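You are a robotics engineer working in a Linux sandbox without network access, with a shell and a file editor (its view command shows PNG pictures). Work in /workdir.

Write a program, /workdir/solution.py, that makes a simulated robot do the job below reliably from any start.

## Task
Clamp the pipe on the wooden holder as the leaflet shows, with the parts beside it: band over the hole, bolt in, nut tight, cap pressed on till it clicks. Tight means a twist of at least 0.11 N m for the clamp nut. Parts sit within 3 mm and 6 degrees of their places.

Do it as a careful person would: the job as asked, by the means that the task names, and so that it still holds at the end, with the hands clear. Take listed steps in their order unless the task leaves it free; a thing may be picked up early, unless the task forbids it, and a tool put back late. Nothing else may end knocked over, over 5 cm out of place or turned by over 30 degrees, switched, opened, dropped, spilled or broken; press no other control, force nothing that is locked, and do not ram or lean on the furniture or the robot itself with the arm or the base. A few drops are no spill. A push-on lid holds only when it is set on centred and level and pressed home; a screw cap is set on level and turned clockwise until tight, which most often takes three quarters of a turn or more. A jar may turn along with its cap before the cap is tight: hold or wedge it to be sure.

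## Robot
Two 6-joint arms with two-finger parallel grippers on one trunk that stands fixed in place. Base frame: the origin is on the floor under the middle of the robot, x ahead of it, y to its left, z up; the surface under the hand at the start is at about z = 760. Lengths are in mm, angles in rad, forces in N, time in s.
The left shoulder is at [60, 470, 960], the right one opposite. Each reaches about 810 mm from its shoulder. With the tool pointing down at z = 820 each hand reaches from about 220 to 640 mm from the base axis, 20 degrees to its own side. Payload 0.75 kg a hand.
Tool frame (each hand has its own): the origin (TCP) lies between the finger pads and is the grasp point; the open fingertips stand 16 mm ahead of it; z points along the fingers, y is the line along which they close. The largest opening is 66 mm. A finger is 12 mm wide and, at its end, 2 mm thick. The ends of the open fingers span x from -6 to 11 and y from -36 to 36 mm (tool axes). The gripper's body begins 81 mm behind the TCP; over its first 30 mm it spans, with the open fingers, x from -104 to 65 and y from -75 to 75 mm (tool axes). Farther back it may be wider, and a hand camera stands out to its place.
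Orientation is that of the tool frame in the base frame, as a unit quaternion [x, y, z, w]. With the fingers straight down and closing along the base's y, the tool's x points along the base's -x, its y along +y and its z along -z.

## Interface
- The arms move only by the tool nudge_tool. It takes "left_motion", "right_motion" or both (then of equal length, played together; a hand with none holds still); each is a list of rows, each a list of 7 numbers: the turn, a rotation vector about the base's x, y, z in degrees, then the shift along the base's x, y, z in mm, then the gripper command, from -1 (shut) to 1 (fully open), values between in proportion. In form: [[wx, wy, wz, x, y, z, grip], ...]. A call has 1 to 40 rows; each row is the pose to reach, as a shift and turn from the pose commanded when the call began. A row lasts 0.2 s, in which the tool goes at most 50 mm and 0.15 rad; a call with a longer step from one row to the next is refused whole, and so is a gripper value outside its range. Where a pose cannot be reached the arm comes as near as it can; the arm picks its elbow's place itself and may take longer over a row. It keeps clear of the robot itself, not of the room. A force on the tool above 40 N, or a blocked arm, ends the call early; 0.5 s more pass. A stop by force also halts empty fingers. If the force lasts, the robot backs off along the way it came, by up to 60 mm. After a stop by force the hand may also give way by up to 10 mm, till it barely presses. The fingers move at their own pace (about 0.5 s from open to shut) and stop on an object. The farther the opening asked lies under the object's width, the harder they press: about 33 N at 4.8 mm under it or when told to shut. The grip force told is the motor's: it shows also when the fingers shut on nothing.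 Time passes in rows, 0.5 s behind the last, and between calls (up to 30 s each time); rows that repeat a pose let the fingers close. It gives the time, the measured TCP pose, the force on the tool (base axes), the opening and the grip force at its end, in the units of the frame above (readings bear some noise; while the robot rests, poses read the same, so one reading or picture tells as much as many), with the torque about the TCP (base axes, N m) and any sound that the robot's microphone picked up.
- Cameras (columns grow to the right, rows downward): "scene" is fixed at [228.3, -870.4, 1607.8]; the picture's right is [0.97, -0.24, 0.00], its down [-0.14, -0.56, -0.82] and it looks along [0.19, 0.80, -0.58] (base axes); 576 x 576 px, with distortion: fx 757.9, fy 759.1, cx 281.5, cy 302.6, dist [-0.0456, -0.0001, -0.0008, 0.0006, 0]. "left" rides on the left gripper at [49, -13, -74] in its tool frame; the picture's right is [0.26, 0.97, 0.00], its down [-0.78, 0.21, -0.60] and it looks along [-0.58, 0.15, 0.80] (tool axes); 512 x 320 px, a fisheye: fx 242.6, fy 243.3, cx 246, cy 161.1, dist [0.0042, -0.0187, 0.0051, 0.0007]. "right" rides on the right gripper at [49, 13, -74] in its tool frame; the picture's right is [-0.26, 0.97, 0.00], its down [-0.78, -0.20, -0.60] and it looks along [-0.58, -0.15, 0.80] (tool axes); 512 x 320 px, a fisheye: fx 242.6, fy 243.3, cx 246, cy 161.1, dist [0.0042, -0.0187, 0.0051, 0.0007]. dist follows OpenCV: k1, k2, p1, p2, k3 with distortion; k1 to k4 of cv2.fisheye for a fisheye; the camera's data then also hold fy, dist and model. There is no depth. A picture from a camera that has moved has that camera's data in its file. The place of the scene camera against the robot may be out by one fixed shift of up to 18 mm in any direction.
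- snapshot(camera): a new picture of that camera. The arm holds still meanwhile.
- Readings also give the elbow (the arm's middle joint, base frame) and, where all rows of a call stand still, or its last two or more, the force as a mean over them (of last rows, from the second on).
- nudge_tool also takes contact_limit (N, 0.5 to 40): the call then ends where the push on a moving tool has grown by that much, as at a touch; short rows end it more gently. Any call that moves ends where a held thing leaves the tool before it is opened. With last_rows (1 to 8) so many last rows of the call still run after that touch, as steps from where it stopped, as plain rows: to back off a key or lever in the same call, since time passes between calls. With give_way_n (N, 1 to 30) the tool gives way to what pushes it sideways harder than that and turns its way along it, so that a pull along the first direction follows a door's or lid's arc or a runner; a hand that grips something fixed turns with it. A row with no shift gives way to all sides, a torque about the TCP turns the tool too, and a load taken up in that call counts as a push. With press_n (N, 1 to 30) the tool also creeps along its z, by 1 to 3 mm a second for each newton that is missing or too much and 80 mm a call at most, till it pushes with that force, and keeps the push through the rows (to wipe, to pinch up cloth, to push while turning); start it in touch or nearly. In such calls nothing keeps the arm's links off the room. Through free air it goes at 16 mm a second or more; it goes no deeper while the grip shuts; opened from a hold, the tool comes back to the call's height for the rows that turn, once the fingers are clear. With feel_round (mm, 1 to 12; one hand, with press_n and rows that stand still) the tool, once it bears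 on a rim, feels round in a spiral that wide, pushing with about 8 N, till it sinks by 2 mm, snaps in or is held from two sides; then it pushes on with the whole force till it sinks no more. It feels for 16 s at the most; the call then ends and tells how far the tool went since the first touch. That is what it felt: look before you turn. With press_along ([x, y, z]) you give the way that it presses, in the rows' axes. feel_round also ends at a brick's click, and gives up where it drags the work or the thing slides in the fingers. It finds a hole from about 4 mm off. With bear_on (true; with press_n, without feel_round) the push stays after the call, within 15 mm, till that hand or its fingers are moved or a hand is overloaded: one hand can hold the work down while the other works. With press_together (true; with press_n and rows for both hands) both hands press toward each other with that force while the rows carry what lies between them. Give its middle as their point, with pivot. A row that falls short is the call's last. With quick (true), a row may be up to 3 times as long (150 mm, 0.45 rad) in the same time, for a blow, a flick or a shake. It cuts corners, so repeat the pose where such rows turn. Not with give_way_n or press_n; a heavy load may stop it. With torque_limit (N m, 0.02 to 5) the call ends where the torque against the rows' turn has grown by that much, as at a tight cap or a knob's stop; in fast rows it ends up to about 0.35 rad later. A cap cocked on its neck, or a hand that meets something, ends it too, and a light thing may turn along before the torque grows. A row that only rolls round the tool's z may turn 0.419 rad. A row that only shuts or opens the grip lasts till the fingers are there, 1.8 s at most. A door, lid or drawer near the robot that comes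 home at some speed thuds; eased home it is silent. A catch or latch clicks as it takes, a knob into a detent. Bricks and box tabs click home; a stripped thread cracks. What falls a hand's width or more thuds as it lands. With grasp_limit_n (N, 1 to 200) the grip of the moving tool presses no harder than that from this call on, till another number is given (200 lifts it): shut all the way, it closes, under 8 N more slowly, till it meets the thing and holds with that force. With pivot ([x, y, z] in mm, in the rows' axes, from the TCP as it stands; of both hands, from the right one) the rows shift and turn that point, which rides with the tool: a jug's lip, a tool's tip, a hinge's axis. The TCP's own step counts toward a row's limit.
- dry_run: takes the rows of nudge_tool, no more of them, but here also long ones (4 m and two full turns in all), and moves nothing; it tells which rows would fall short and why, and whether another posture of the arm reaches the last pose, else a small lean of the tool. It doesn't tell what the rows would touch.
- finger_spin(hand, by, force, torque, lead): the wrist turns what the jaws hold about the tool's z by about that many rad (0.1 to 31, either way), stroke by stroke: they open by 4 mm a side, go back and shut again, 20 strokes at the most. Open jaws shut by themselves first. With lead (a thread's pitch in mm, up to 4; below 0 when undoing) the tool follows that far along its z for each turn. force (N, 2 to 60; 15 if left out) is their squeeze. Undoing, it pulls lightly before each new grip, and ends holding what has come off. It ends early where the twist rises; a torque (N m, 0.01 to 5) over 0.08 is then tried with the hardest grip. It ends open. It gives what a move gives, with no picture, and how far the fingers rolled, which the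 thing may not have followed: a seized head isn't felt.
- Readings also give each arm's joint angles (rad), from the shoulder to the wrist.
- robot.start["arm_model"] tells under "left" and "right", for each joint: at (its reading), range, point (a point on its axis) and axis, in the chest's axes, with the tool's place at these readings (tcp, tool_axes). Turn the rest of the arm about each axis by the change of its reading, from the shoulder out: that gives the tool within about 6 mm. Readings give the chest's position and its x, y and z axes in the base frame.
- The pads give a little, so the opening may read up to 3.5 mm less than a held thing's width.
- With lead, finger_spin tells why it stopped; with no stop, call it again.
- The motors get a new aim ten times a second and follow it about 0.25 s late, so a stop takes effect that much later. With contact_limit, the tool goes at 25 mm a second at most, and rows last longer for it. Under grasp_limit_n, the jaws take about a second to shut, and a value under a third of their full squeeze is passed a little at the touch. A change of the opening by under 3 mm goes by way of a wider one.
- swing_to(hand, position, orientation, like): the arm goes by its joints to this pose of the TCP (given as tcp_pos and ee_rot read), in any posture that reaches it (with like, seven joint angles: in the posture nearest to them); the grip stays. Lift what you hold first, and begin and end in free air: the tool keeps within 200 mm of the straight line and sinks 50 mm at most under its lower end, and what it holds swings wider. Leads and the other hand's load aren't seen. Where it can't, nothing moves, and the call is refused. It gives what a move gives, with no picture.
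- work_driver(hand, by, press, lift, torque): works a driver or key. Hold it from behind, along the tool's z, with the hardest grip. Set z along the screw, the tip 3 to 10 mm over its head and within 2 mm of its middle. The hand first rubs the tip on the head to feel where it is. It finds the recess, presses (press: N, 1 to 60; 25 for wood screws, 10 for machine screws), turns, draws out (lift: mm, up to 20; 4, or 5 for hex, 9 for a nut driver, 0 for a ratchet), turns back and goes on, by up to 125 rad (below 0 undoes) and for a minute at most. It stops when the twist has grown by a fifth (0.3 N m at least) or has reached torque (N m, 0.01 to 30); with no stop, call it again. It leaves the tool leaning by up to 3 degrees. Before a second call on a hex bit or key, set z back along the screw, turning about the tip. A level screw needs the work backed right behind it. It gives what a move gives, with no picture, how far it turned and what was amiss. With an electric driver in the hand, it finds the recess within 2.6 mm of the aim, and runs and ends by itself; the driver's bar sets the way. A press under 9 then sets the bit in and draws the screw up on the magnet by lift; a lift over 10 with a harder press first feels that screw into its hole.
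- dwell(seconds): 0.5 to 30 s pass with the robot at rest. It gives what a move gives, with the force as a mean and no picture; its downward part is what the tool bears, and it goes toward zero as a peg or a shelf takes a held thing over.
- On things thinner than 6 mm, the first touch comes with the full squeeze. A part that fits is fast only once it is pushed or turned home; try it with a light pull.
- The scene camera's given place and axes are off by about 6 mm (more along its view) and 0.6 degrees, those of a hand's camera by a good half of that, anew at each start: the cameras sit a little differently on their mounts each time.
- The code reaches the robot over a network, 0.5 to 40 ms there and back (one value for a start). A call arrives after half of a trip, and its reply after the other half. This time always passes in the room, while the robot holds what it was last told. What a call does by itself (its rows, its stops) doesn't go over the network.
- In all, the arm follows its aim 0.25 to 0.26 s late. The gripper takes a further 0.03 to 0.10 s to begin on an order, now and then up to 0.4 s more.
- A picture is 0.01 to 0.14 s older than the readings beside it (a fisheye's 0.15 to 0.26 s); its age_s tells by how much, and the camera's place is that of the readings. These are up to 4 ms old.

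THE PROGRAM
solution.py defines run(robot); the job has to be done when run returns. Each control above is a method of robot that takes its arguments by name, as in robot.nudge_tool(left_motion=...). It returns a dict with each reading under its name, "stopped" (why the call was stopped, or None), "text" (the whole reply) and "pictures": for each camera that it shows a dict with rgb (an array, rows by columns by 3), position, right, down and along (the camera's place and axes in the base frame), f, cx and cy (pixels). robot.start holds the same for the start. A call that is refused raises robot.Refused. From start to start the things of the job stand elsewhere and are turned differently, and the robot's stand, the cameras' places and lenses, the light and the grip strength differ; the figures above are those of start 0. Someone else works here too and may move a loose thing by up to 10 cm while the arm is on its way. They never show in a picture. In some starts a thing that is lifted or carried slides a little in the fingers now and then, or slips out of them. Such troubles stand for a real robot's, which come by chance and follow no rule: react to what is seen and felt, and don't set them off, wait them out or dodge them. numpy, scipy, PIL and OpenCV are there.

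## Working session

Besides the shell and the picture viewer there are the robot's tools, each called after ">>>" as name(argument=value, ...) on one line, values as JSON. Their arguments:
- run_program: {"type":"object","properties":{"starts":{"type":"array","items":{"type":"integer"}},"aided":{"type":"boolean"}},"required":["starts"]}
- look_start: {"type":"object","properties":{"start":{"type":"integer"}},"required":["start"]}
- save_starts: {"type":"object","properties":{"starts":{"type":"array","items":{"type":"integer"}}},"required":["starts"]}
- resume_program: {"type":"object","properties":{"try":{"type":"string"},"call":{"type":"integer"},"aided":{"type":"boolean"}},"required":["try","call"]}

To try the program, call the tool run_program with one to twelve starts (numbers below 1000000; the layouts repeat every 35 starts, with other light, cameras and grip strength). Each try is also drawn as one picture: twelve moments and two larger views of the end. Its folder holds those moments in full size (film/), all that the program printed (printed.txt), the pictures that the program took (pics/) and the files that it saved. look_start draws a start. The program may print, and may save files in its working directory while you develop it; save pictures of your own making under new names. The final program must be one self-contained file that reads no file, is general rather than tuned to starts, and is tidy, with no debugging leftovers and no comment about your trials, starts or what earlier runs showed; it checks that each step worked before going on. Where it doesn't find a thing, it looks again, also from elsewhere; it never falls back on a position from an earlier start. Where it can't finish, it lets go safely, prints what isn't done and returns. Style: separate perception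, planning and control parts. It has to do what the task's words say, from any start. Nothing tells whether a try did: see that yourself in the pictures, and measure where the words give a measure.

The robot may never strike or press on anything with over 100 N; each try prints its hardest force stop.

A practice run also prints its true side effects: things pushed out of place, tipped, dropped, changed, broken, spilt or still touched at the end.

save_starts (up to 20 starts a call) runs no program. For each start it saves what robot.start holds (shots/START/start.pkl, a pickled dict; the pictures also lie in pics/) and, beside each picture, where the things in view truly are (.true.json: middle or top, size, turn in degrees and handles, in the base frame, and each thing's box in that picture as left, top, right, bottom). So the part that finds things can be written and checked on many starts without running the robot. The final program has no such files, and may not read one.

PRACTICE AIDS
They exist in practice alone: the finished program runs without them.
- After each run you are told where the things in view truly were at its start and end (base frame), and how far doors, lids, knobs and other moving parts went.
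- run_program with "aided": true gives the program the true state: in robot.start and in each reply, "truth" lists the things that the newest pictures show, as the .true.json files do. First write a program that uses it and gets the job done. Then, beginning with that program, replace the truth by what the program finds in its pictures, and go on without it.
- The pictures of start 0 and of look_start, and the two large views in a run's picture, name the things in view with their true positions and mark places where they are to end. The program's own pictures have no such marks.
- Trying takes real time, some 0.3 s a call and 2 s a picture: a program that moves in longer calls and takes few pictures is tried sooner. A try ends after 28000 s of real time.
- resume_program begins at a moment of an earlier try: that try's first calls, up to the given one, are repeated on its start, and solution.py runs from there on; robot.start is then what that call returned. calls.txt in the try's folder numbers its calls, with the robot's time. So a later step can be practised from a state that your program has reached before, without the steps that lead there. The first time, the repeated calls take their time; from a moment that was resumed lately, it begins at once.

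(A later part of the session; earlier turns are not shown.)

```bash
cd /workdir; cat runs/018_start33/log.txt | cut -c1-200
```

```text
LAYOUT 33 [467.29999999999995, -40.3]
LOOK_ROUND  #0 t0
  #0 l holder ok 0.50 n344 d3.0/2 
  #3 l holder ok 0.55 n385 d5.5/0 
  #8 r holder ok 0.54 n476 d20.7/3 
  #8 r leaflet ok 0.51 n51 d3.0/1 (138.1 133.6 -0.0) t0 y7 E(1.4 6.3 -0.0) T t0 y7
  #10 r holder ok 0.52 n315 d2.5/0 
SEARCH  #10 t42
  #26 r holder NO 0.00 n0 d0.0/0 
  #29 find band 0.68 ('(112 -100 15)', 'T', '(97 -107 13)') n8
  #29 find cap 0.40 ('(-214 -261 -0)', 'T', '(-67 -216 13)') n8
  #29 find socket 0.62 ('(-122 -22 -0)', 'T', '(-123 -22 32)') n8
  #29 find bolt 0.67 ('(-129 -103 0)', 'T', '(-130 -102 15)') n8
  #29 find nut 0.54 ('(-156 68 -0)', 'T', '(-156 68 4)') n8
  #44 r holder NO 0.00 n0 d0.0/0 
  #48 find cap 0.71 ('(-66 -216 0)', 'T', '(-67 -216 13)') n16
FIT_BAND  #48 t177
INSPECT band #48 t177
  #50 r band ok 0.45 n234 d2.2/0 (110.2 -99.3 15.1) r-9.3 y32 E(0.2 -1.0 -0.9) T t11 y32
  #50 plan band ('right', 8, False)
PICK right band #50 t183
  #53 r band ok 0.46 n151 d0.7/0 (110.0 -99.5 15.1) r-9.3 y32 E(0.0 -1.1 -0.9) T t11 y32
  #55 r band ok 0.39 n146 d1.1/0 (110.1 -99.5 15.1) r-9.4 y32 E(0.1 -1.1 -0.9) T t11 y32
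  #58 r band ok 0.38 n137 d1.7/0 (109.9 -99.5 15.1) r-9.4 y32 E(-0.1 -1.2 -0.9) T t11 y32
  #63 line r (-2.7 -1.1 -5.3)(-0.2 0.6 0.0) F(18 10 -5)
  #64 set_gap r 30.6 f 33.1
  #66 r band ok 0.35 n122 d3.8/1 (105.9 -99.7 42.1) r-7.8 y31 E(3.7 -0.3 -3.5) T t12 y33 slip(-3 2 0 -0 1 -1)
SLIP_ON  #66 t214
  #68 r band ok 0.28 n126 d0.7/1 (0.5 -131.9 66.9) r-2.3 y0 E(1.8 -2.3 -2.7) T t12 y1 slip(-3 2 1 -1 -0 -1)
  #70 r band ok 0.35 n123 d0.3/1 (-0.6 -132.3 65.5) r-3.1 y1 E(1.7 -1.9 -2.3) T t12 y1 slip(-4 2 1 -1 -1 -1)
  #71 l holder ok 0.48 n355 d2.7/0 
  #71 l band ok 0.36 n225 d2.3/2 (0.1 -133.1 67.4) r-3.1 y0 E(2.4 -2.6 -0.5) T t12 y1 slip(-3 2 2 0 -1 -1)
  #75 r holder NO 0.42 n16 d0.0/0 
  #75 r band ok 0.35 n122 d0.2/1 (0.4 -122.9 60.2) r-0.7 y0 E(1.7 -2.3 -1.0) T t11 y1 slip(-3 2 2 -0 -2 -1)
  #76 l band ok 0.39 n223 d0.9/1 (0.7 -123.2 60.8) r-0.2 y0 E(2.0 -2.5 -0.3) T t11 y1 slip(-3 2 2 0 -1 -1)
  #78 line r (1.3 -3.5 1.0)(-0.3 -0.2 -0.2) F(7 4 -4)
  #79 r band ok 0.37 n123 d0.4/1 (0.4 -102.5 49.1) r-0.6 y0 E(1.7 -1.9 -2.1) T t2 y1 slip(-3 2 1 -0 -2 -1)
  #80 l band ok 0.37 n221 d0.6/1 (0.5 -102.4 49.5) r0.3 y0 E(1.8 -1.9 -1.4) T t2 y1 slip(-3 2 1 -1 -1 -0)
  #81 line r (0.1 -1.8 0.1)(-0.8 -0.2 -0.1) F(-11 -9 0)
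  #82 r band ok 0.35 n122 d0.2/0 (-0.6 -56.4 48.3) r2.0 y-0 E(0.8 -1.7 -1.2) T t0 y0 slip(-4 3 1 -1 -1 -1)
  #83 l band ok 0.37 n224 d0.6/1 (-0.5 -56.4 48.8) r1.3 y-0 E(0.8 -1.6 -0.8) T t0 y0 slip(-4 3 1 -1 -1 -0)
  #84 line r (-0.6 -3.5 -0.3)(-0.7 -0.1 -0.3) F(-12 -11 -2)
  #85 r band ok 0.29 n122 d0.4/2 (-0.4 -3.0 48.4) r1.5 y-0 E(0.9 -1.2 -1.2) T t1 y0 slip(-4 3 1 -2 0 -0)
  #86 l band ok 0.33 n211 d0.4/1 (-0.4 -3.1 48.7) r0.8 y-0 E(0.9 -1.3 -1.1) T t1 y0 slip(-4 3 1 -1 -0 -0)
  #87 line r (-0.6 -2.1 -0.6)(-0.5 -0.1 -0.4) F(-11 -9 -6)
  #88 r band ok 0.32 n125 d0.3/1 (-0.5 0.5 48.3) r1.3 y-0 E(0.8 -0.8 -1.4) T t2 y0 slip(-4 2 1 -1 1 -0)
  #89 l band ok 0.31 n212 d0.1/1 (-0.6 0.4 48.4) r0.7 y-0 E(0.7 -0.8 -1.4) T t2 y0 slip(-4 2 1 -0 0 -1)
  #93 r band ok 0.37 n143 d0.6/0 (-0.1 -0.1 49.3) r-5.3 y-0 E(1.2 -0.4 -0.1) T t5 y0
  #94 l band ok 0.36 n217 d0.0/0 (-0.2 -0.1 49.3) r-5.4 y-0 E(1.2 -0.4 -0.2) T t5 y0
FIT_BOLT  #94 t310
INSPECT bolt #94 t310
  #98 r bolt ok 0.48 n67 d1.0/0 (-128.8 -102.8 -0.0) t0 y2 E(1.4 -1.1 -0.0) T t0 y-116
  #100 r bolt ok 0.49 n67 d0.8/0 (-129.0 -102.6 -0.0) t0 y2 E(1.3 -0.9 -0.0) T t0 y-116
  #102 r bolt ok 0.44 n67 d0.9/0 (-129.0 -102.9 -0.1) t0 y2 E(1.2 -1.1 -0.1) T t0 y-116
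  #102 plan bolt ('right', 9, False)
PICK right bolt #102 t341
  #105 r bolt ok 0.39 n66 d0.8/0 (-129.2 -102.8 -0.1) t0 y-24 E(1.0 -1.1 -0.1) T t0 y-116
  #107 r bolt ok 0.43 n66 d1.4/0 (-129.2 -102.5 -0.1) t0 y-24 E(1.0 -0.8 -0.1) T t0 y-116
  #111 r bolt ok 0.41 n66 d0.9/0 (-129.2 -102.7 -0.1) t0 y-24 E(1.1 -1.0 -0.1) T t0 y-116
  #116 settle r False n4 q2 1.84 (0.8 0.6 -0.5)(-0.2 -0.5 0.1) F(1 2 -1)
  #117 line r (-2.6 -0.4 -1.1)(-0.1 0.1 0.6) F(1 2 -0)
  #118 set_gap r 7.7 f 33.6
  #120 r bolt ok 0.48 n27 d1.4/3 (-130.5 -104.3 33.9) t3 y-24 E(1.0 -1.4 -0.1) T t1 y-116 slip(1 1 -0 1 -3 0)
  #122 r bolt ok 0.33 n28 d0.2/1 (-47.6 -5.8 86.0) t2 y0 E(1.4 0.6 -2.0) T t3 y-92 slip(1 1 0 2 -4 0)
SQUARE_NECK  #122 t378
  #126 l holder ok 0.40 n402 d3.6/0 
  #126 l bolt ok 0.37 n46 d1.8/1 (-51.7 -13.4 81.4) t1 y-28 E(1.6 -0.5 0.4) T t5 y-120 slip(0 1 1 2 -5 0)
  #128 l bolt ok 0.33 n53 d0.3/1 (-47.6 -12.2 82.6) t1 y28 E(0.9 -1.3 -0.4) T t6 y-64 slip(0 1 1 1 -4 0)
  #130 l bolt ok 0.42 n50 d0.6/1 (-48.4 -9.7 83.3) t1 y0 E(1.0 -0.8 -0.7) T t5 y-92 slip(0 1 1 1 -4 0)
NECK error of table views 2.3
  cost 0.6069518992109285
SHOVE_BAND  #131 t430
  #133 r band ok 0.41 n174 d0.4/1 (-0.1 -0.0 49.4) r-5.7 y-0 E(1.2 -0.3 -0.2) T t5 y0
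  #133 r bolt ok 0.38 n28 d0.3/2 (-41.7 29.0 49.1) t1 y0 E(1.8 -0.2 -0.9) T t4 y-89 slip(0 1 1 0 -3 -2)
  #134 l band ok 0.36 n240 d0.3/0 (-0.1 -0.1 49.4) r-5.7 y-0 E(1.2 -0.4 -0.1) T t5 y0
  #134 l bolt ok 0.29 n46 d0.1/0 (-41.8 28.9 49.1) t1 y0 E(1.8 -0.4 0.1) T t4 y-89 slip(0 1 1 0 -3 -2)
  #139 settle r True n5 q2 0.82 (-0.6 -0.1 0.4)(0.1 0.9 -0.1) F(7 8 -1)
  MOVED band [450.0, -40.0, 808.0] -> [450.0, -74.0, 808.0] -90.0 5 at #140
  #141 r band ok 0.41 n164 d0.6/1 (-0.1 -34.0 49.3) r-6.1 y-0 E(1.3 -0.2 -0.4) T t5 y0
  #141 r bolt ok 0.31 n21 d0.2/1 (-42.3 -14.6 40.7) t1 y0 E(2.3 0.2 -1.3) T t4 y-91 slip(1 1 1 1 -2 -2)
  #142 l band ok 0.36 n207 d0.2/1 (-0.1 -34.1 49.3) r-5.3 y-0 E(1.2 -0.3 -0.2) T t5 y0
  #142 l bolt ok 0.26 n49 d0.2/0 (-42.3 -14.8 40.8) t1 y0 E(2.3 0.0 -1.2) T t4 y-91 slip(1 1 1 1 -2 -2)
  #144 r band ok 0.40 n167 d0.3/0 (-0.1 -37.6 49.3) r-5.7 y-0 E(1.3 -0.9 -0.2) T t5 y0
  #144 r bolt ok 0.39 n21 d0.2/1 (-41.8 -18.1 42.5) t1 y-0 E(1.6 -0.4 -1.5) T t2 y-92 slip(0 1 1 0 -1 -2)
  #145 l band ok 0.39 n210 d0.1/1 (-0.1 -37.7 49.4) r-5.1 y-0 E(1.3 -0.9 -0.1) T t5 y0
  #145 l bolt ok 0.27 n49 d0.2/1 (-41.8 -18.1 42.7) t0 y-0 E(1.6 -0.5 -1.3) T t2 y-92 slip(0 1 1 1 -2 -2)
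HOOK_BAND  #145 t462
  #152 r band ok 0.33 n51 d0.2/0 (-0.1 -37.7 49.4) r-5.2 y-0 E(1.3 0.1 -0.1) T t5 y0
  #152 r bolt ok 0.44 n28 d0.2/0 (-59.4 -40.2 30.8) t1 y-0 E(1.7 -0.7 -0.2) T t2 y-92 slip(0 1 1 1 -2 -2)
  #153 l band ok 0.39 n218 d0.1/0 (-0.1 -37.7 49.4) r-5.1 y-0 E(1.3 0.0 -0.1) T t5 y0
  #153 l bolt ok 0.29 n49 d0.1/0 (-59.4 -40.3 30.8) t1 y-0 E(2.7 -0.9 -0.2) T t2 y-92 slip(0 1 1 1 -2 -2)
  #161 settle r False n8 q2 1.36 (-0.7 0.0 1.2)(1.7 -1.5 -0.1) F(-1 -2 2)
  #163 r band ok 0.46 n56 d0.2/0 (-0.2 -37.7 49.4) r-5.2 y-0 E(1.2 0.0 -0.1) T t5 y0
  #163 r bolt ok 0.40 n27 d0.2/0 (-50.0 -39.0 31.4) t0 y0 E(1.3 -0.4 -0.6) T t3 y-91 slip(-0 1 1 1 -2 -2)
  #164 l band ok 0.37 n188 d0.1/0 (-0.2 -37.7 49.4) r-5.2 y-0 E(1.2 0.0 -0.1) T t5 y0
  #164 l bolt ok 0.35 n44 d0.1/0 (-50.0 -39.0 31.4) t0 y0 E(1.4 -0.3 -0.6) T t3 y-91 slip(-0 1 1 1 -2 -2)
  #166 r band ok 0.36 n71 d2.1/1 (0.0 -39.7 49.3) r0.9 y-0 E(1.3 -0.0 -0.4) T t3 y0
  #166 r bolt ok 0.45 n26 d0.3/1 (-48.4 -39.7 38.3) t0 y-0 E(0.9 -0.0 -0.7) T t3 y-92 slip(-0 1 1 2 -2 -2)
  #167 l band ok 0.33 n198 d0.1/0 (0.0 -39.8 49.4) r0.6 y-0 E(1.3 -0.0 -0.4) T t3 y0
  #167 l bolt ok 0.29 n44 d0.8/0 (-48.6 -39.9 39.0) t1 y-0 E(0.6 -0.4 0.0) T t3 y-92 slip(-0 1 2 3 -2 -2)
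  #169 r band ok 0.34 n85 d1.4/6 (-0.1 -38.5 49.3) r6.6 y-0 E(0.4 0.3 -0.8) T t9 y0
  #169 r bolt ok 0.51 n21 d0.2/0 (-44.0 -38.0 42.9) t1 y0 E(1.1 -0.4 -0.1) T t3 y-92 slip(-0 1 2 3 -2 -2)
  #170 l band ok 0.33 n195 d0.2/0 (-0.1 -38.6 49.4) r7.0 y-0 E(0.3 0.1 -0.6) T t9 y0
  #170 l bolt NO 0.25 n43 d0.0/0 (-44.0 -38.1 42.9) t1 y0 E(1.2 -0.5 -0.1) T t3 y-92 slip(-0 1 2 3 -2 -2)
CARRY_BAND  #170 t509
  MOVED band [451.0, -79.0, 812.0] -> [451.0, -43.0, 812.0] -90.0 8 at #171
  #172 r band ok 0.37 n93 d1.0/5 (0.0 -2.8 49.4) r7.4 y-0 E(0.5 -0.0 -0.6) T t8 y0
  #172 r bolt NO 0.25 n18 d0.0/0 (-40.8 -2.6 41.9) t0 y-1 E(0.5 0.2 -1.1) T t4 y-93 slip(-0 1 2 3 -2 -2)
  #173 l band ok 0.30 n202 d0.2/0 (0.0 -2.9 49.5) r7.2 y-0 E(0.5 -0.1 -0.5) T t8 y0
  #173 l bolt ok 0.26 n40 d0.6/1 (-40.8 -2.7 42.6) t1 y-1 E(0.5 -0.1 -0.4) T t4 y-93 slip(-0 1 2 3 -2 -2)
  #175 r band ok 0.34 n89 d0.4/3 (-0.0 -0.1 49.4) r5.1 y-0 E(0.4 0.7 -1.2) T t8 y0
  #175 r bolt NO 0.28 n19 d0.0/0 (-40.7 -0.2 42.2) t0 y-0 E(0.6 -0.5 0.2) T t5 y-92 slip(-0 1 3 3 -2 -2)
  #176 l band ok 0.27 n196 d0.2/0 (-0.0 -0.3 49.5) r5.0 y-0 E(0.4 0.6 -1.1) T t8 y0
  #176 l bolt ok 0.28 n38 d0.6/0 (-40.5 -0.1 42.8) t0 y-0 E(0.9 -0.5 0.8) T t5 y-92 slip(-0 1 3 4 -2 -2)
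  #178 r band ok 0.36 n108 d2.6/4 (0.0 2.3 49.3) r5.2 y-0 E(0.4 0.1 -0.2) T t3 y0
  #178 r bolt NO 0.32 n15 d0.0/0 (-36.0 2.6 39.6) t0 y1 E(1.3 -0.7 0.6) T t4 y-91 slip(-0 1 3 4 -2 -2)
  #179 l band ok 0.29 n199 d0.0/1 (0.0 2.3 49.3) r3.8 y-0 E(0.4 0.1 -0.6) T t3 y0
  #179 l bolt ok 0.32 n32 d0.4/1 (-36.0 2.6 40.1) t1 y1 E(1.4 -0.9 1.1) T t4 y-91 slip(-0 1 4 4 -1 -2)
  #182 r band ok 0.38 n111 d0.3/4 (0.0 2.1 49.3) r5.3 y-0 E(0.4 -0.1 -0.2) T t4 y0
  #182 r bolt NO 0.20 n15 d0.0/0 (-33.6 2.1 40.0) t0 y0 E(1.7 -0.3 1.0) T t4 y-91 slip(-0 1 4 4 -1 -2)
  #183 l band ok 0.25 n206 d0.1/1 (0.0 2.0 49.4) r4.3 y-0 E(0.4 -0.2 -0.4) T t4 y0
  #183 l bolt ok 0.30 n29 d0.2/1 (-33.6 2.1 40.2) t1 y0 E(1.8 -0.4 1.2) T t4 y-91 slip(-0 1 4 4 -1 -2)
  #184 line r (-2.4 -0.9 3.5)(0.0 0.3 -0.0) F(-7 -6 0)
  #185 r band ok 0.38 n114 d0.8/1 (0.1 1.3 49.4) r5.6 y-1 E(0.5 0.1 -0.1) T t4 y0
  #185 r bolt NO 0.22 n14 d0.0/0 (-33.6 1.2 40.5) t0 y-0 E(1.8 -0.1 1.5) T t4 y-91 slip(-0 1 4 4 -1 -2)
  #186 l band ok 0.28 n207 d0.1/1 (0.1 1.2 49.4) r4.5 y-1 E(0.4 0.0 -0.4) T t4 y0
  #186 l bolt ok 0.35 n27 d0.1/0 (-33.6 1.2 40.6) t1 y-0 E(1.8 -0.2 1.6) T t4 y-91 slip(-0 1 4 5 -0 -2)
  #190 r band ok 0.40 n170 d0.4/0 (-0.0 1.1 49.4) r-0.3 y-0 E(1.3 0.8 -0.7) T t0 y0
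  #190 r bolt ok 0.29 n43 d0.7/1 (-34.5 0.9 37.8) t1 y-0 E(0.6 0.5 -0.2) T t0 y-89
  #191 l band ok 0.34 n225 d0.3/0 (-0.1 0.8 49.4) r-0.1 y-0 E(1.2 0.6 -0.6) T t0 y0
  #191 l bolt NO 0.22 n49 d0.0/0 (-34.6 0.7 38.0) t1 y-0 E(0.5 0.3 0.0) T t0 y-89
FIT_NUT  #191 t551
INSPECT nut #191 t551
  #194 l nut ok 0.54 n68 d1.0/3 (-155.2 68.4 -0.2) t0 y-36 E(1.2 0.1 -0.1) T t0 y82
  #196 l nut ok 0.50 n68 d0.4/0 (-155.1 68.6 -0.2) t0 y-36 E(1.2 0.3 -0.1) T t0 y82
  #196 plan nut ('right', 0, False)
PICK right nut #196 t565
  #200 r nut ok 0.53 n68 d1.4/0 (-155.3 68.1 -0.3) t0 y23 E(1.0 -0.2 -0.1) T t0 y82
  #202 r nut ok 0.47 n68 d1.7/1 (-155.7 67.8 -0.3) t0 y23 E(0.7 -0.5 -0.1) T t0 y82
  #205 r nut ok 0.52 n68 d1.6/0 (-155.5 67.9 -0.2) t0 y22 E(0.8 -0.4 -0.1) T t0 y82
  #208 line r (1.5 1.9 1.6)(0.5 -0.3 0.0) F(-0 2 2)
  #209 set_gap r 13.3 f 32.9
  #211 r nut ok 0.34 n35 d2.1/1 (-155.9 68.3 29.0) t0 y22 E(1.4 -1.0 -0.8) T t1 y82 slip(1 2 -0 -0 -0 -1)
START_NUT  #211 t589
  #213 r nut NO 0.17 n36 d0.0/0 (-32.2 -1.6 93.1) t0 y-1 E(2.1 -0.9 -0.8) T t1 y60 slip(1 2 -0 -0 -0 -1)
  #215 r band ok 0.41 n124 d0.3/0 (-0.0 0.7 49.4) r-0.1 y-0 E(1.3 0.4 -0.6) T t0 y0
  #215 r bolt ok 0.28 n45 d0.2/0 (-34.5 0.6 38.0) t1 y-0 E(0.7 0.2 0.0) T t0 y-89
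  #215 r nut NO 0.21 n37 d0.0/0 (-32.6 -1.1 92.1) t0 y-1 E(1.7 -0.4 -1.7) T t1 y60 slip(1 2 -0 -0 -0 -1)
  #216 l band ok 0.33 n222 d0.4/0 (-0.0 0.6 49.5) r-0.3 y-0 E(1.3 0.4 -0.5) T t0 y0
  #216 l bolt NO 0.22 n47 d0.0/0 (-34.5 0.6 38.0) t1 y-0 E(0.7 0.2 0.0) T t0 y-89
  #216 l nut ok 0.48 n50 d1.7/1 (-33.2 -0.9 93.6) t1 y-1 E(1.1 -0.2 -0.2) T t1 y60 slip(-0 2 1 0 0 -1)
  #221 r band ok 0.39 n100 d0.2/0 (0.0 0.6 49.5) r-0.4 y-0 E(1.3 0.3 -0.6) T t0 y0
  #221 r bolt NO 0.23 n31 d0.0/0 (-34.4 0.5 38.0) t1 y-0 E(0.7 0.2 -0.0) T t0 y-89
  #221 r nut NO 0.22 n35 d0.0/0 (-34.5 -0.0 73.6) t1 y-0 E(1.8 -0.3 -0.3) T t1 y61 slip(-0 2 1 0 0 -1)
  #222 l band ok 0.32 n221 d0.1/0 (0.0 0.5 49.6) r-0.4 y-0 E(1.3 0.3 -0.5) T t0 y0
  #222 l bolt NO 0.23 n48 d0.0/0 (-34.4 0.5 38.0) t1 y-0 E(0.7 0.1 0.0) T t0 y-89
  #222 l nut ok 0.32 n48 d0.2/0 (-34.5 -0.0 73.8) t1 y-0 E(1.7 -0.3 -0.0) T t1 y61 slip(-0 2 1 1 0 -1)
  #230 settle r False n8 q2 0.82 (0.7 -0.9 -0.7)(-0.6 -0.7 -0.1) F(6 7 2)
  #231 line r (-0.6 -0.0 2.5)(-0.1 -0.1 0.4) F(-0 0 4)
  #232 r band ok 0.38 n88 d0.1/0 (0.1 0.5 49.6) r-0.5 y-0 E(1.4 0.2 -0.5) T t0 y0
  #232 r nut NO 0.25 n35 d0.0/0 (-35.6 0.5 66.7) t0 y0 E(1.7 0.2 -0.1) T t0 y61 slip(-0 2 1 1 0 -1)
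  #233 l band ok 0.31 n209 d0.1/0 (0.1 0.5 49.7) r-0.5 y-0 E(1.4 0.2 -0.5) T t0 y0
  #233 l nut ok 0.40 n48 d0.2/0 (-35.5 0.6 66.6) t0 y1 E(1.8 0.3 -0.3) T t0 y61 slip(-0 2 1 0 1 -1)
  #234 roll -150 True q5 -1.778 lag -17 M -0.38 gap 14.0 tip(-34.4 -0.4 67.5) F(-5 -5 2)
  #235 roll 257 True q5 2.688 lag 11 M 0.08 gap 13.3 tip(-34.7 -1.1 66.7) F(-7 -8 1)
  #236 r band NO 0.21 n108 d0.0/0 (0.1 0.5 49.7) r-0.5 y-0 E(1.4 2.2 -0.5) T t1 y0
  #236 r nut NO 0.16 n34 d0.0/0 (-34.3 2.4 65.3) t1 y-106 E(1.9 4.0 -0.6) T t1 y192 slip(-0 2 1 0 1 -1)
  #237 l band ok 0.26 n213 d0.3/0 (0.0 0.5 49.7) r-0.5 y-0 E(1.3 2.2 -0.4) T t1 y0
  #237 l nut NO 0.11 n32 d0.0/0 (-34.3 2.4 65.2) t1 y-106 E(1.9 4.0 -0.6) T t1 y192 slip(-0 2 1 0 1 -1)
  #240 r band NO 0.24 n112 d0.0/0 (0.0 0.5 49.7) r-0.5 y-0 E(1.3 3.2 -0.4) T t0 y0
  #240 r nut ok 0.32 n68 d2.6/2 (-34.4 -0.6 66.8) t1 y-107 E(1.9 2.0 1.0) T t0 y193
  #241 l band ok 0.27 n206 d0.1/0 (0.0 0.4 49.8) r-0.4 y-0 E(1.3 3.1 -0.3) T t0 y0
  #241 l nut NO 0.22 n17 d0.0/0 (-34.4 -0.6 66.9) t1 y-107 E(1.9 2.0 1.0) T t0 y193
TIGHTEN  #241 t689
  #242 roll -300 True q5 -2.541 lag -7 M -0.12 gap 22.4 tip(-35.4 -1.8 67.8) F(-2 -2 -0)
  #246 set_gap r 13.7 f 12.7
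  #247 roll 300 True q5 2.691 lag 12 M 0.05 gap 13.7 tip(-35.6 0.6 67.3) F(-6 -8 -0)
  #250 r band ok 0.28 n119 d2.2/0 (-0.1 -2.0 49.3) r0.5 y-0 E(1.2 -0.3 -0.6) T t0 y0
  #250 r nut ok 0.35 n68 d2.2/2 (-35.3 -1.7 63.8) t1 y-105 E(2.0 -0.0 -1.0) T t0 y256
  #251 l band ok 0.29 n210 d0.2/0 (-0.1 -2.1 49.3) r-0.6 y-0 E(1.2 -0.4 -0.8) T t0 y0
  #251 l nut ok 0.30 n37 d0.2/0 (-35.2 -1.7 64.1) t1 y-104 E(2.1 0.0 -0.8) T t0 y256
  #252 roll -300 True q5 -2.539 lag -6 M -0.11 gap 21.7 tip(-36.4 -0.9 67.1) F(6 7 -1)
  #255 set_gap r 13.7 f 13.1
  #256 roll 300 True q5 2.684 lag 7 M 0.09 gap 13.7 tip(-34.6 -1.4 64.9) F(3 3 -2)
  #259 r band ok 0.32 n116 d3.9/0 (-0.1 -3.7 49.3) r-0.2 y0 E(1.2 -0.0 -0.8) T t0 y0
  #259 r nut ok 0.37 n68 d1.0/1 (-34.7 -3.6 62.0) t0 y-105 E(1.6 0.1 -0.8) T t0 y-44
  #260 l band ok 0.31 n209 d0.1/0 (-0.1 -3.7 49.3) r-0.5 y-0 E(1.2 -0.0 -0.9) T t0 y0
  #260 l nut NO 0.24 n35 d0.0/0 (-34.7 -3.6 61.9) t0 y-105 E(1.6 0.1 -0.9) T t0 y-44
  #261 roll -300 True q5 -2.541 lag -11 M -0.08 gap 21.8 tip(-35.6 -3.3 64.6) F(-1 -1 -2)
  #264 set_gap r 13.8 f 12.1
  #265 roll 300 True q5 2.684 lag 19 M 0.08 gap 13.8 tip(-34.8 2.4 63.0) F(2 5 -3)
  #268 r band ok 0.27 n120 d1.0/1 (-0.0 0.9 49.3) r0.9 y0 E(1.3 -1.4 -0.4) T t0 y0
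  #268 r nut ok 0.31 n68 d1.1/2 (-35.1 1.2 61.0) t0 y-103 E(2.2 -1.1 -0.9) T t0 y19
  #269 l band ok 0.30 n212 d0.2/1 (-0.0 1.1 49.3) r-0.7 y0 E(1.3 -1.2 -0.8) T t0 y0
  #269 l nut NO 0.19 n38 d0.0/0 (-35.2 1.3 60.6) t1 y-103 E(2.1 -1.0 -1.3) T t0 y19
  #270 roll -300 True q5 -2.546 lag -6 M -0.09 gap 21.6 tip(-34.2 7.6 68.2) F(3 5 1)
  #275 settle r False n5 q2 0.80 (0.8 -0.4 1.4)(-1.0 -0.7 -0.3) F(-5 -7 0)
  #276 set_gap r 13.7 f 12.8
  #277 roll 300 True q5 2.698 lag 7 M 0.08 gap 13.8 tip(-34.6 -0.6 65.7) F(-10 -12 0)
  #280 r band ok 0.27 n118 d3.1/0 (0.0 -3.0 49.3) r0.2 y0 E(1.3 0.6 -0.6) T t0 y0
  #280 r nut ok 0.28 n68 d0.7/1 (-35.1 -3.1 59.2) t0 y-104 E(1.2 0.6 -1.6) T t0 y79
  #281 l band ok 0.33 n207 d0.1/0 (0.0 -3.1 49.4) r-0.6 y0 E(1.3 0.5 -0.8) T t0 y0
  #281 l nut NO 0.13 n30 d0.0/0 (-35.1 -3.2 59.1) t1 y-104 E(1.2 0.5 -1.8) T t0 y79
  #282 roll -300 True q5 -2.536 lag -2 M -0.09 gap 21.6 tip(-37.2 -3.1 61.9) F(2 3 1)
  #286 set_gap r 13.4 f 12.5
  MOVED band [450.0, -42.0, 810.0] -> [450.0, -31.0, 810.0] -90.0 0 at #287
  #287 nudge_tool: stopped in row 10 (right hand): the held thing left the tool; the commanded pose is now the measured one
  #287 roll 300 False q5 -1.389 lag 0 M -0.11 gap 0.0 tip(-29.6 1.3 67.6) F(-8 -10 -0)
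TIGHT 0.35
WRENCH  #287 t893
  #288 set_gap r 0.0 f 19.7
  #289 roll 2 True q5 -1.358 lag 4 M 0.07 gap 0.0 tip(-29.0 1.9 67.4) F(-3 -2 -0)
  #290 roll 2 True q5 -1.325 lag 6 M 0.05 gap 0.0 tip(-29.7 1.1 66.9) F(-5 -6 -1)
  #291 roll 2 True q5 -1.292 lag 8 M 0.02 gap 0.0 tip(-29.2 1.4 66.9) F(2 2 1)
  #292 roll 2 True q5 -1.258 lag 9 M 0.07 gap 0.0 tip(-28.3 1.9 67.1) F(0 0 0)
  #293 roll 2 True q5 -1.223 lag 9 M 0.03 gap 0.0 tip(-29.7 1.5 67.2) F(-2 -2 -1)
  #294 roll 2 True q5 -1.189 lag 9 M 0.07 gap 0.0 tip(-28.8 2.2 67.1) F(2 1 -1)
  #295 roll 2 True q5 -1.150 lag 5 M 0.07 gap 0.0 tip(-29.1 1.6 67.1) F(-0 -0 0)
  #296 roll 2 True q5 -1.115 lag 5 M 0.07 gap 0.0 tip(-30.0 0.5 67.3) F(-8 -10 -1)
  #297 roll 2 True q5 -1.082 lag 7 M 0.05 gap 0.0 tip(-29.7 0.5 67.6) F(-7 -9 -1)
  #298 roll 2 True q5 -1.047 lag 7 M 0.05 gap 0.0 tip(-29.4 0.8 67.7) F(-6 -8 1)
  #299 roll 2 True q5 -1.009 lag 4 M 0.04 gap 0.0 tip(-29.1 0.9 67.8) F(-8 -8 -0)
  #300 roll 2 True q5 -0.977 lag 7 M 0.09 gap 0.0 tip(-28.7 2.6 68.0) F(3 3 1)
  #301 roll 2 True q5 -0.942 lag 7 M 0.10 gap 0.0 tip(-28.8 2.5 67.9) F(2 1 1)
  #302 roll 2 True q5 -0.906 lag 6 M 0.06 gap 0.0 tip(-28.9 2.1 67.9) F(2 1 -1)
  #303 roll 2 True q5 -0.867 lag 2 M 0.04 gap 0.0 tip(-28.4 2.5 67.4) F(8 8 0)
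  #304 roll 2 True q5 -0.833 lag 3 M 0.03 gap 0.0 tip(-29.4 1.1 67.4) F(-6 -8 -1)
  #305 roll 2 True q5 -0.798 lag 2 M 0.05 gap 0.0 tip(-28.9 1.5 67.4) F(1 2 -0)
  #306 roll 2 True q5 -0.764 lag 3 M 0.07 gap 0.0 tip(-28.2 2.2 67.3) F(1 0 1)
  #307 roll 2 True q5 -0.730 lag 4 M 0.04 gap 0.0 tip(-28.5 1.5 67.6) F(-7 -8 -2)
  #308 roll 2 True q5 -0.693 lag 2 M 0.03 gap 0.0 tip(-29.7 0.5 67.5) F(-8 -8 -1)
  #309 roll 2 True q5 -0.658 lag 2 M 0.04 gap 0.0 tip(-29.3 0.7 67.9) F(-7 -10 -1)
  #310 roll 2 True q5 -0.625 lag 4 M 0.07 gap 0.0 tip(-28.4 1.5 67.9) F(0 1 0)
  #311 roll 2 True q5 -0.593 lag 7 M 0.09 gap 0.0 tip(-29.2 0.4 68.1) F(-7 -9 0)
  #312 roll 2 True q5 -0.555 lag 4 M 0.10 gap 0.0 tip(-28.7 1.0 68.2) F(1 -0 1)
  #313 roll 2 True q5 -0.524 lag 8 M 0.06 gap 0.0 tip(-28.5 2.4 68.4) F(-2 -1 0)
  #317 r band NO 0.15 n176 d0.0/0 (0.0 -3.1 49.4) r-0.6 y0 E(1.3 -12.5 -0.8) T t0 y0
  #317 r nut NO 0.18 n68 d0.0/0 (-34.9 -3.3 58.6) t1 y78 E(2.4 -12.6 -1.3) T t0 y30
  #318 l band NO 0.23 n217 d0.0/0 (0.0 -3.1 49.4) r-0.6 y0 E(1.3 -12.5 -0.8) T t0 y0
  #318 l nut ok 0.28 n68 d2.2/1 (-34.8 -3.3 60.7) t0 y78 E(2.5 -12.6 0.8) T t0 y30
FIT_CAP  #318 t924
INSPECT cap #318 t924
  #322 r cap ok 0.57 n65 d2.1/0 (-67.2 -216.5 0.2) t0 y-0 E(0.1 -0.8 0.7) T t0 y68
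  #322 plan cap ('right', 11, False)
PICK right cap #322 t943
  #325 r cap ok 0.60 n62 d3.3/0 (-65.6 -215.8 0.2) t0 y30 E(1.6 -0.1 0.7) T t0 y68
  #328 r cap ok 0.64 n58 d2.4/0 (-65.0 -215.2 0.2) t0 y30 E(2.3 0.5 0.7) T t0 y68
  #332 r cap ok 0.55 n59 d1.5/0 (-65.3 -215.6 0.2) t0 y29 E(1.9 0.1 0.7) T t0 y68
  #338 line r (0.2 -0.0 1.0)(-0.1 0.1 -0.1) F(6 4 -2)
  #339 set_gap r 32.0 f 33.4
  #341 r cap ok 0.71 n41 d1.2/1 (-65.8 -217.8 35.9) t2 y29 E(1.5 -0.7 -0.6) T t0 y67 slip(-1 -0 -1 -1 0 -0)
SLIP_ON  #341 t969
  #343 r cap ok 0.39 n42 d0.4/1 (0.4 -95.5 52.3) t76 y76 E(1.9 -1.9 -0.5) T t77 y154 slip(-1 -0 -1 -1 1 -0)
  #345 r cap ok 0.47 n22 d0.2/0 (-0.6 -96.0 50.8) t76 y75 E(1.9 -1.4 0.1) T t77 y154 slip(-1 -0 -1 -1 1 -0)
  #346 l cap ok 0.42 n73 d0.4/0 (-0.7 -96.2 50.9) t76 y76 E(1.8 -1.6 0.2) T t77 y154 slip(-1 -0 -1 -1 2 -0)
  #350 r cap ok 0.52 n39 d0.1/0 (-0.3 -85.8 50.3) t77 y75 E(0.9 -2.3 -0.7) T t78 y155 slip(-1 0 -1 -0 1 -0)
  #351 l cap ok 0.40 n60 d0.7/1 (0.1 -85.8 50.6) t77 y74 E(1.2 -2.3 -0.5) T t78 y155 slip(-1 -0 -1 -1 1 -0)
  #356 line r (11.0 -20.1 0.5)(-0.5 -0.6 -1.1) F(-8 -13 5)
  #357 r cap ok 0.48 n22 d0.1/0 (11.3 -82.0 50.3) t89 y74 E(1.3 -1.8 -0.5) T t90 y-179 slip(-1 -0 -1 -1 1 -0)
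  #358 l cap ok 0.41 n47 d0.6/1 (11.5 -81.5 50.2) t89 y75 E(1.5 -1.3 0.4) T t90 y-179 slip(-1 -0 -1 -1 1 -0)
  #359 line r (2.2 0.9 4.5)(0.8 -0.7 -0.1) F(1 0 -5)
  #360 r cap ok 0.56 n22 d0.1/0 (2.5 -87.4 56.4) t78 y75 E(1.7 -1.9 0.3) T t79 y157 slip(-1 -0 -1 -1 1 -0)
  #361 l cap ok 0.44 n66 d0.1/0 (2.4 -87.4 56.3) t78 y76 E(1.7 -1.8 0.2) T t79 y157 slip(-1 -0 -1 -1 2 -0)
  #365 r cap ok 0.55 n22 d0.1/0 (1.3 -86.1 52.2) t77 y75 E(2.6 -2.5 0.3) T t78 y155 slip(-2 -0 -1 -1 2 -0)
  #366 l cap ok 0.39 n62 d0.9/1 (0.6 -86.1 51.7) t76 y76 E(2.1 -2.5 -0.1) T t78 y155 slip(-2 0 -1 -0 2 -0)
  #368 line r (0.8 -5.4 -0.2)(0.0 0.5 -0.1) F(-6 -6 6)
  #369 r cap ok 0.45 n22 d0.1/0 (0.1 -67.4 49.1) t90 y74 E(1.3 -2.2 -0.8) T t92 y-176 slip(-2 0 -1 -0 3 -0)
  #370 l cap ok 0.35 n53 d0.5/0 (0.4 -67.2 49.3) t90 y74 E(1.6 -2.0 -0.6) T t92 y-176 slip(-2 0 -1 -0 3 -0)
  #371 line r (0.3 -6.3 -0.8)(-0.1 0.5 -0.4) F(-8 -9 6)
PRESS_CAP  #371 t1051
  #372 push (-0 6 0) F(-3 -11 1) tip(-0.7 -73.5 46.1) lead(65 -3 -7 11 2 -5)
  #373 nudge_tool: heard: snap
  #373 push (-0 10 0) F(5 -16 -1) tip(-0.7 -73.0 46.4) lead(106 -5 -10 19 6 -2)
  #377 r cap ok 0.49 n63 d1.1/0 (0.0 -62.3 50.4) t90 y74 E(1.2 -2.1 0.5) T t90 y-180
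  #378 l cap ok 0.45 n70 d1.4/0 (0.2 -61.1 49.8) t90 y74 E(1.4 -0.9 -0.1) T t90 y-180
END calls 381 wall 1079 cpu 78 {'nudge_tool': (257, 817), 'snapshot': (124, 186)}
```

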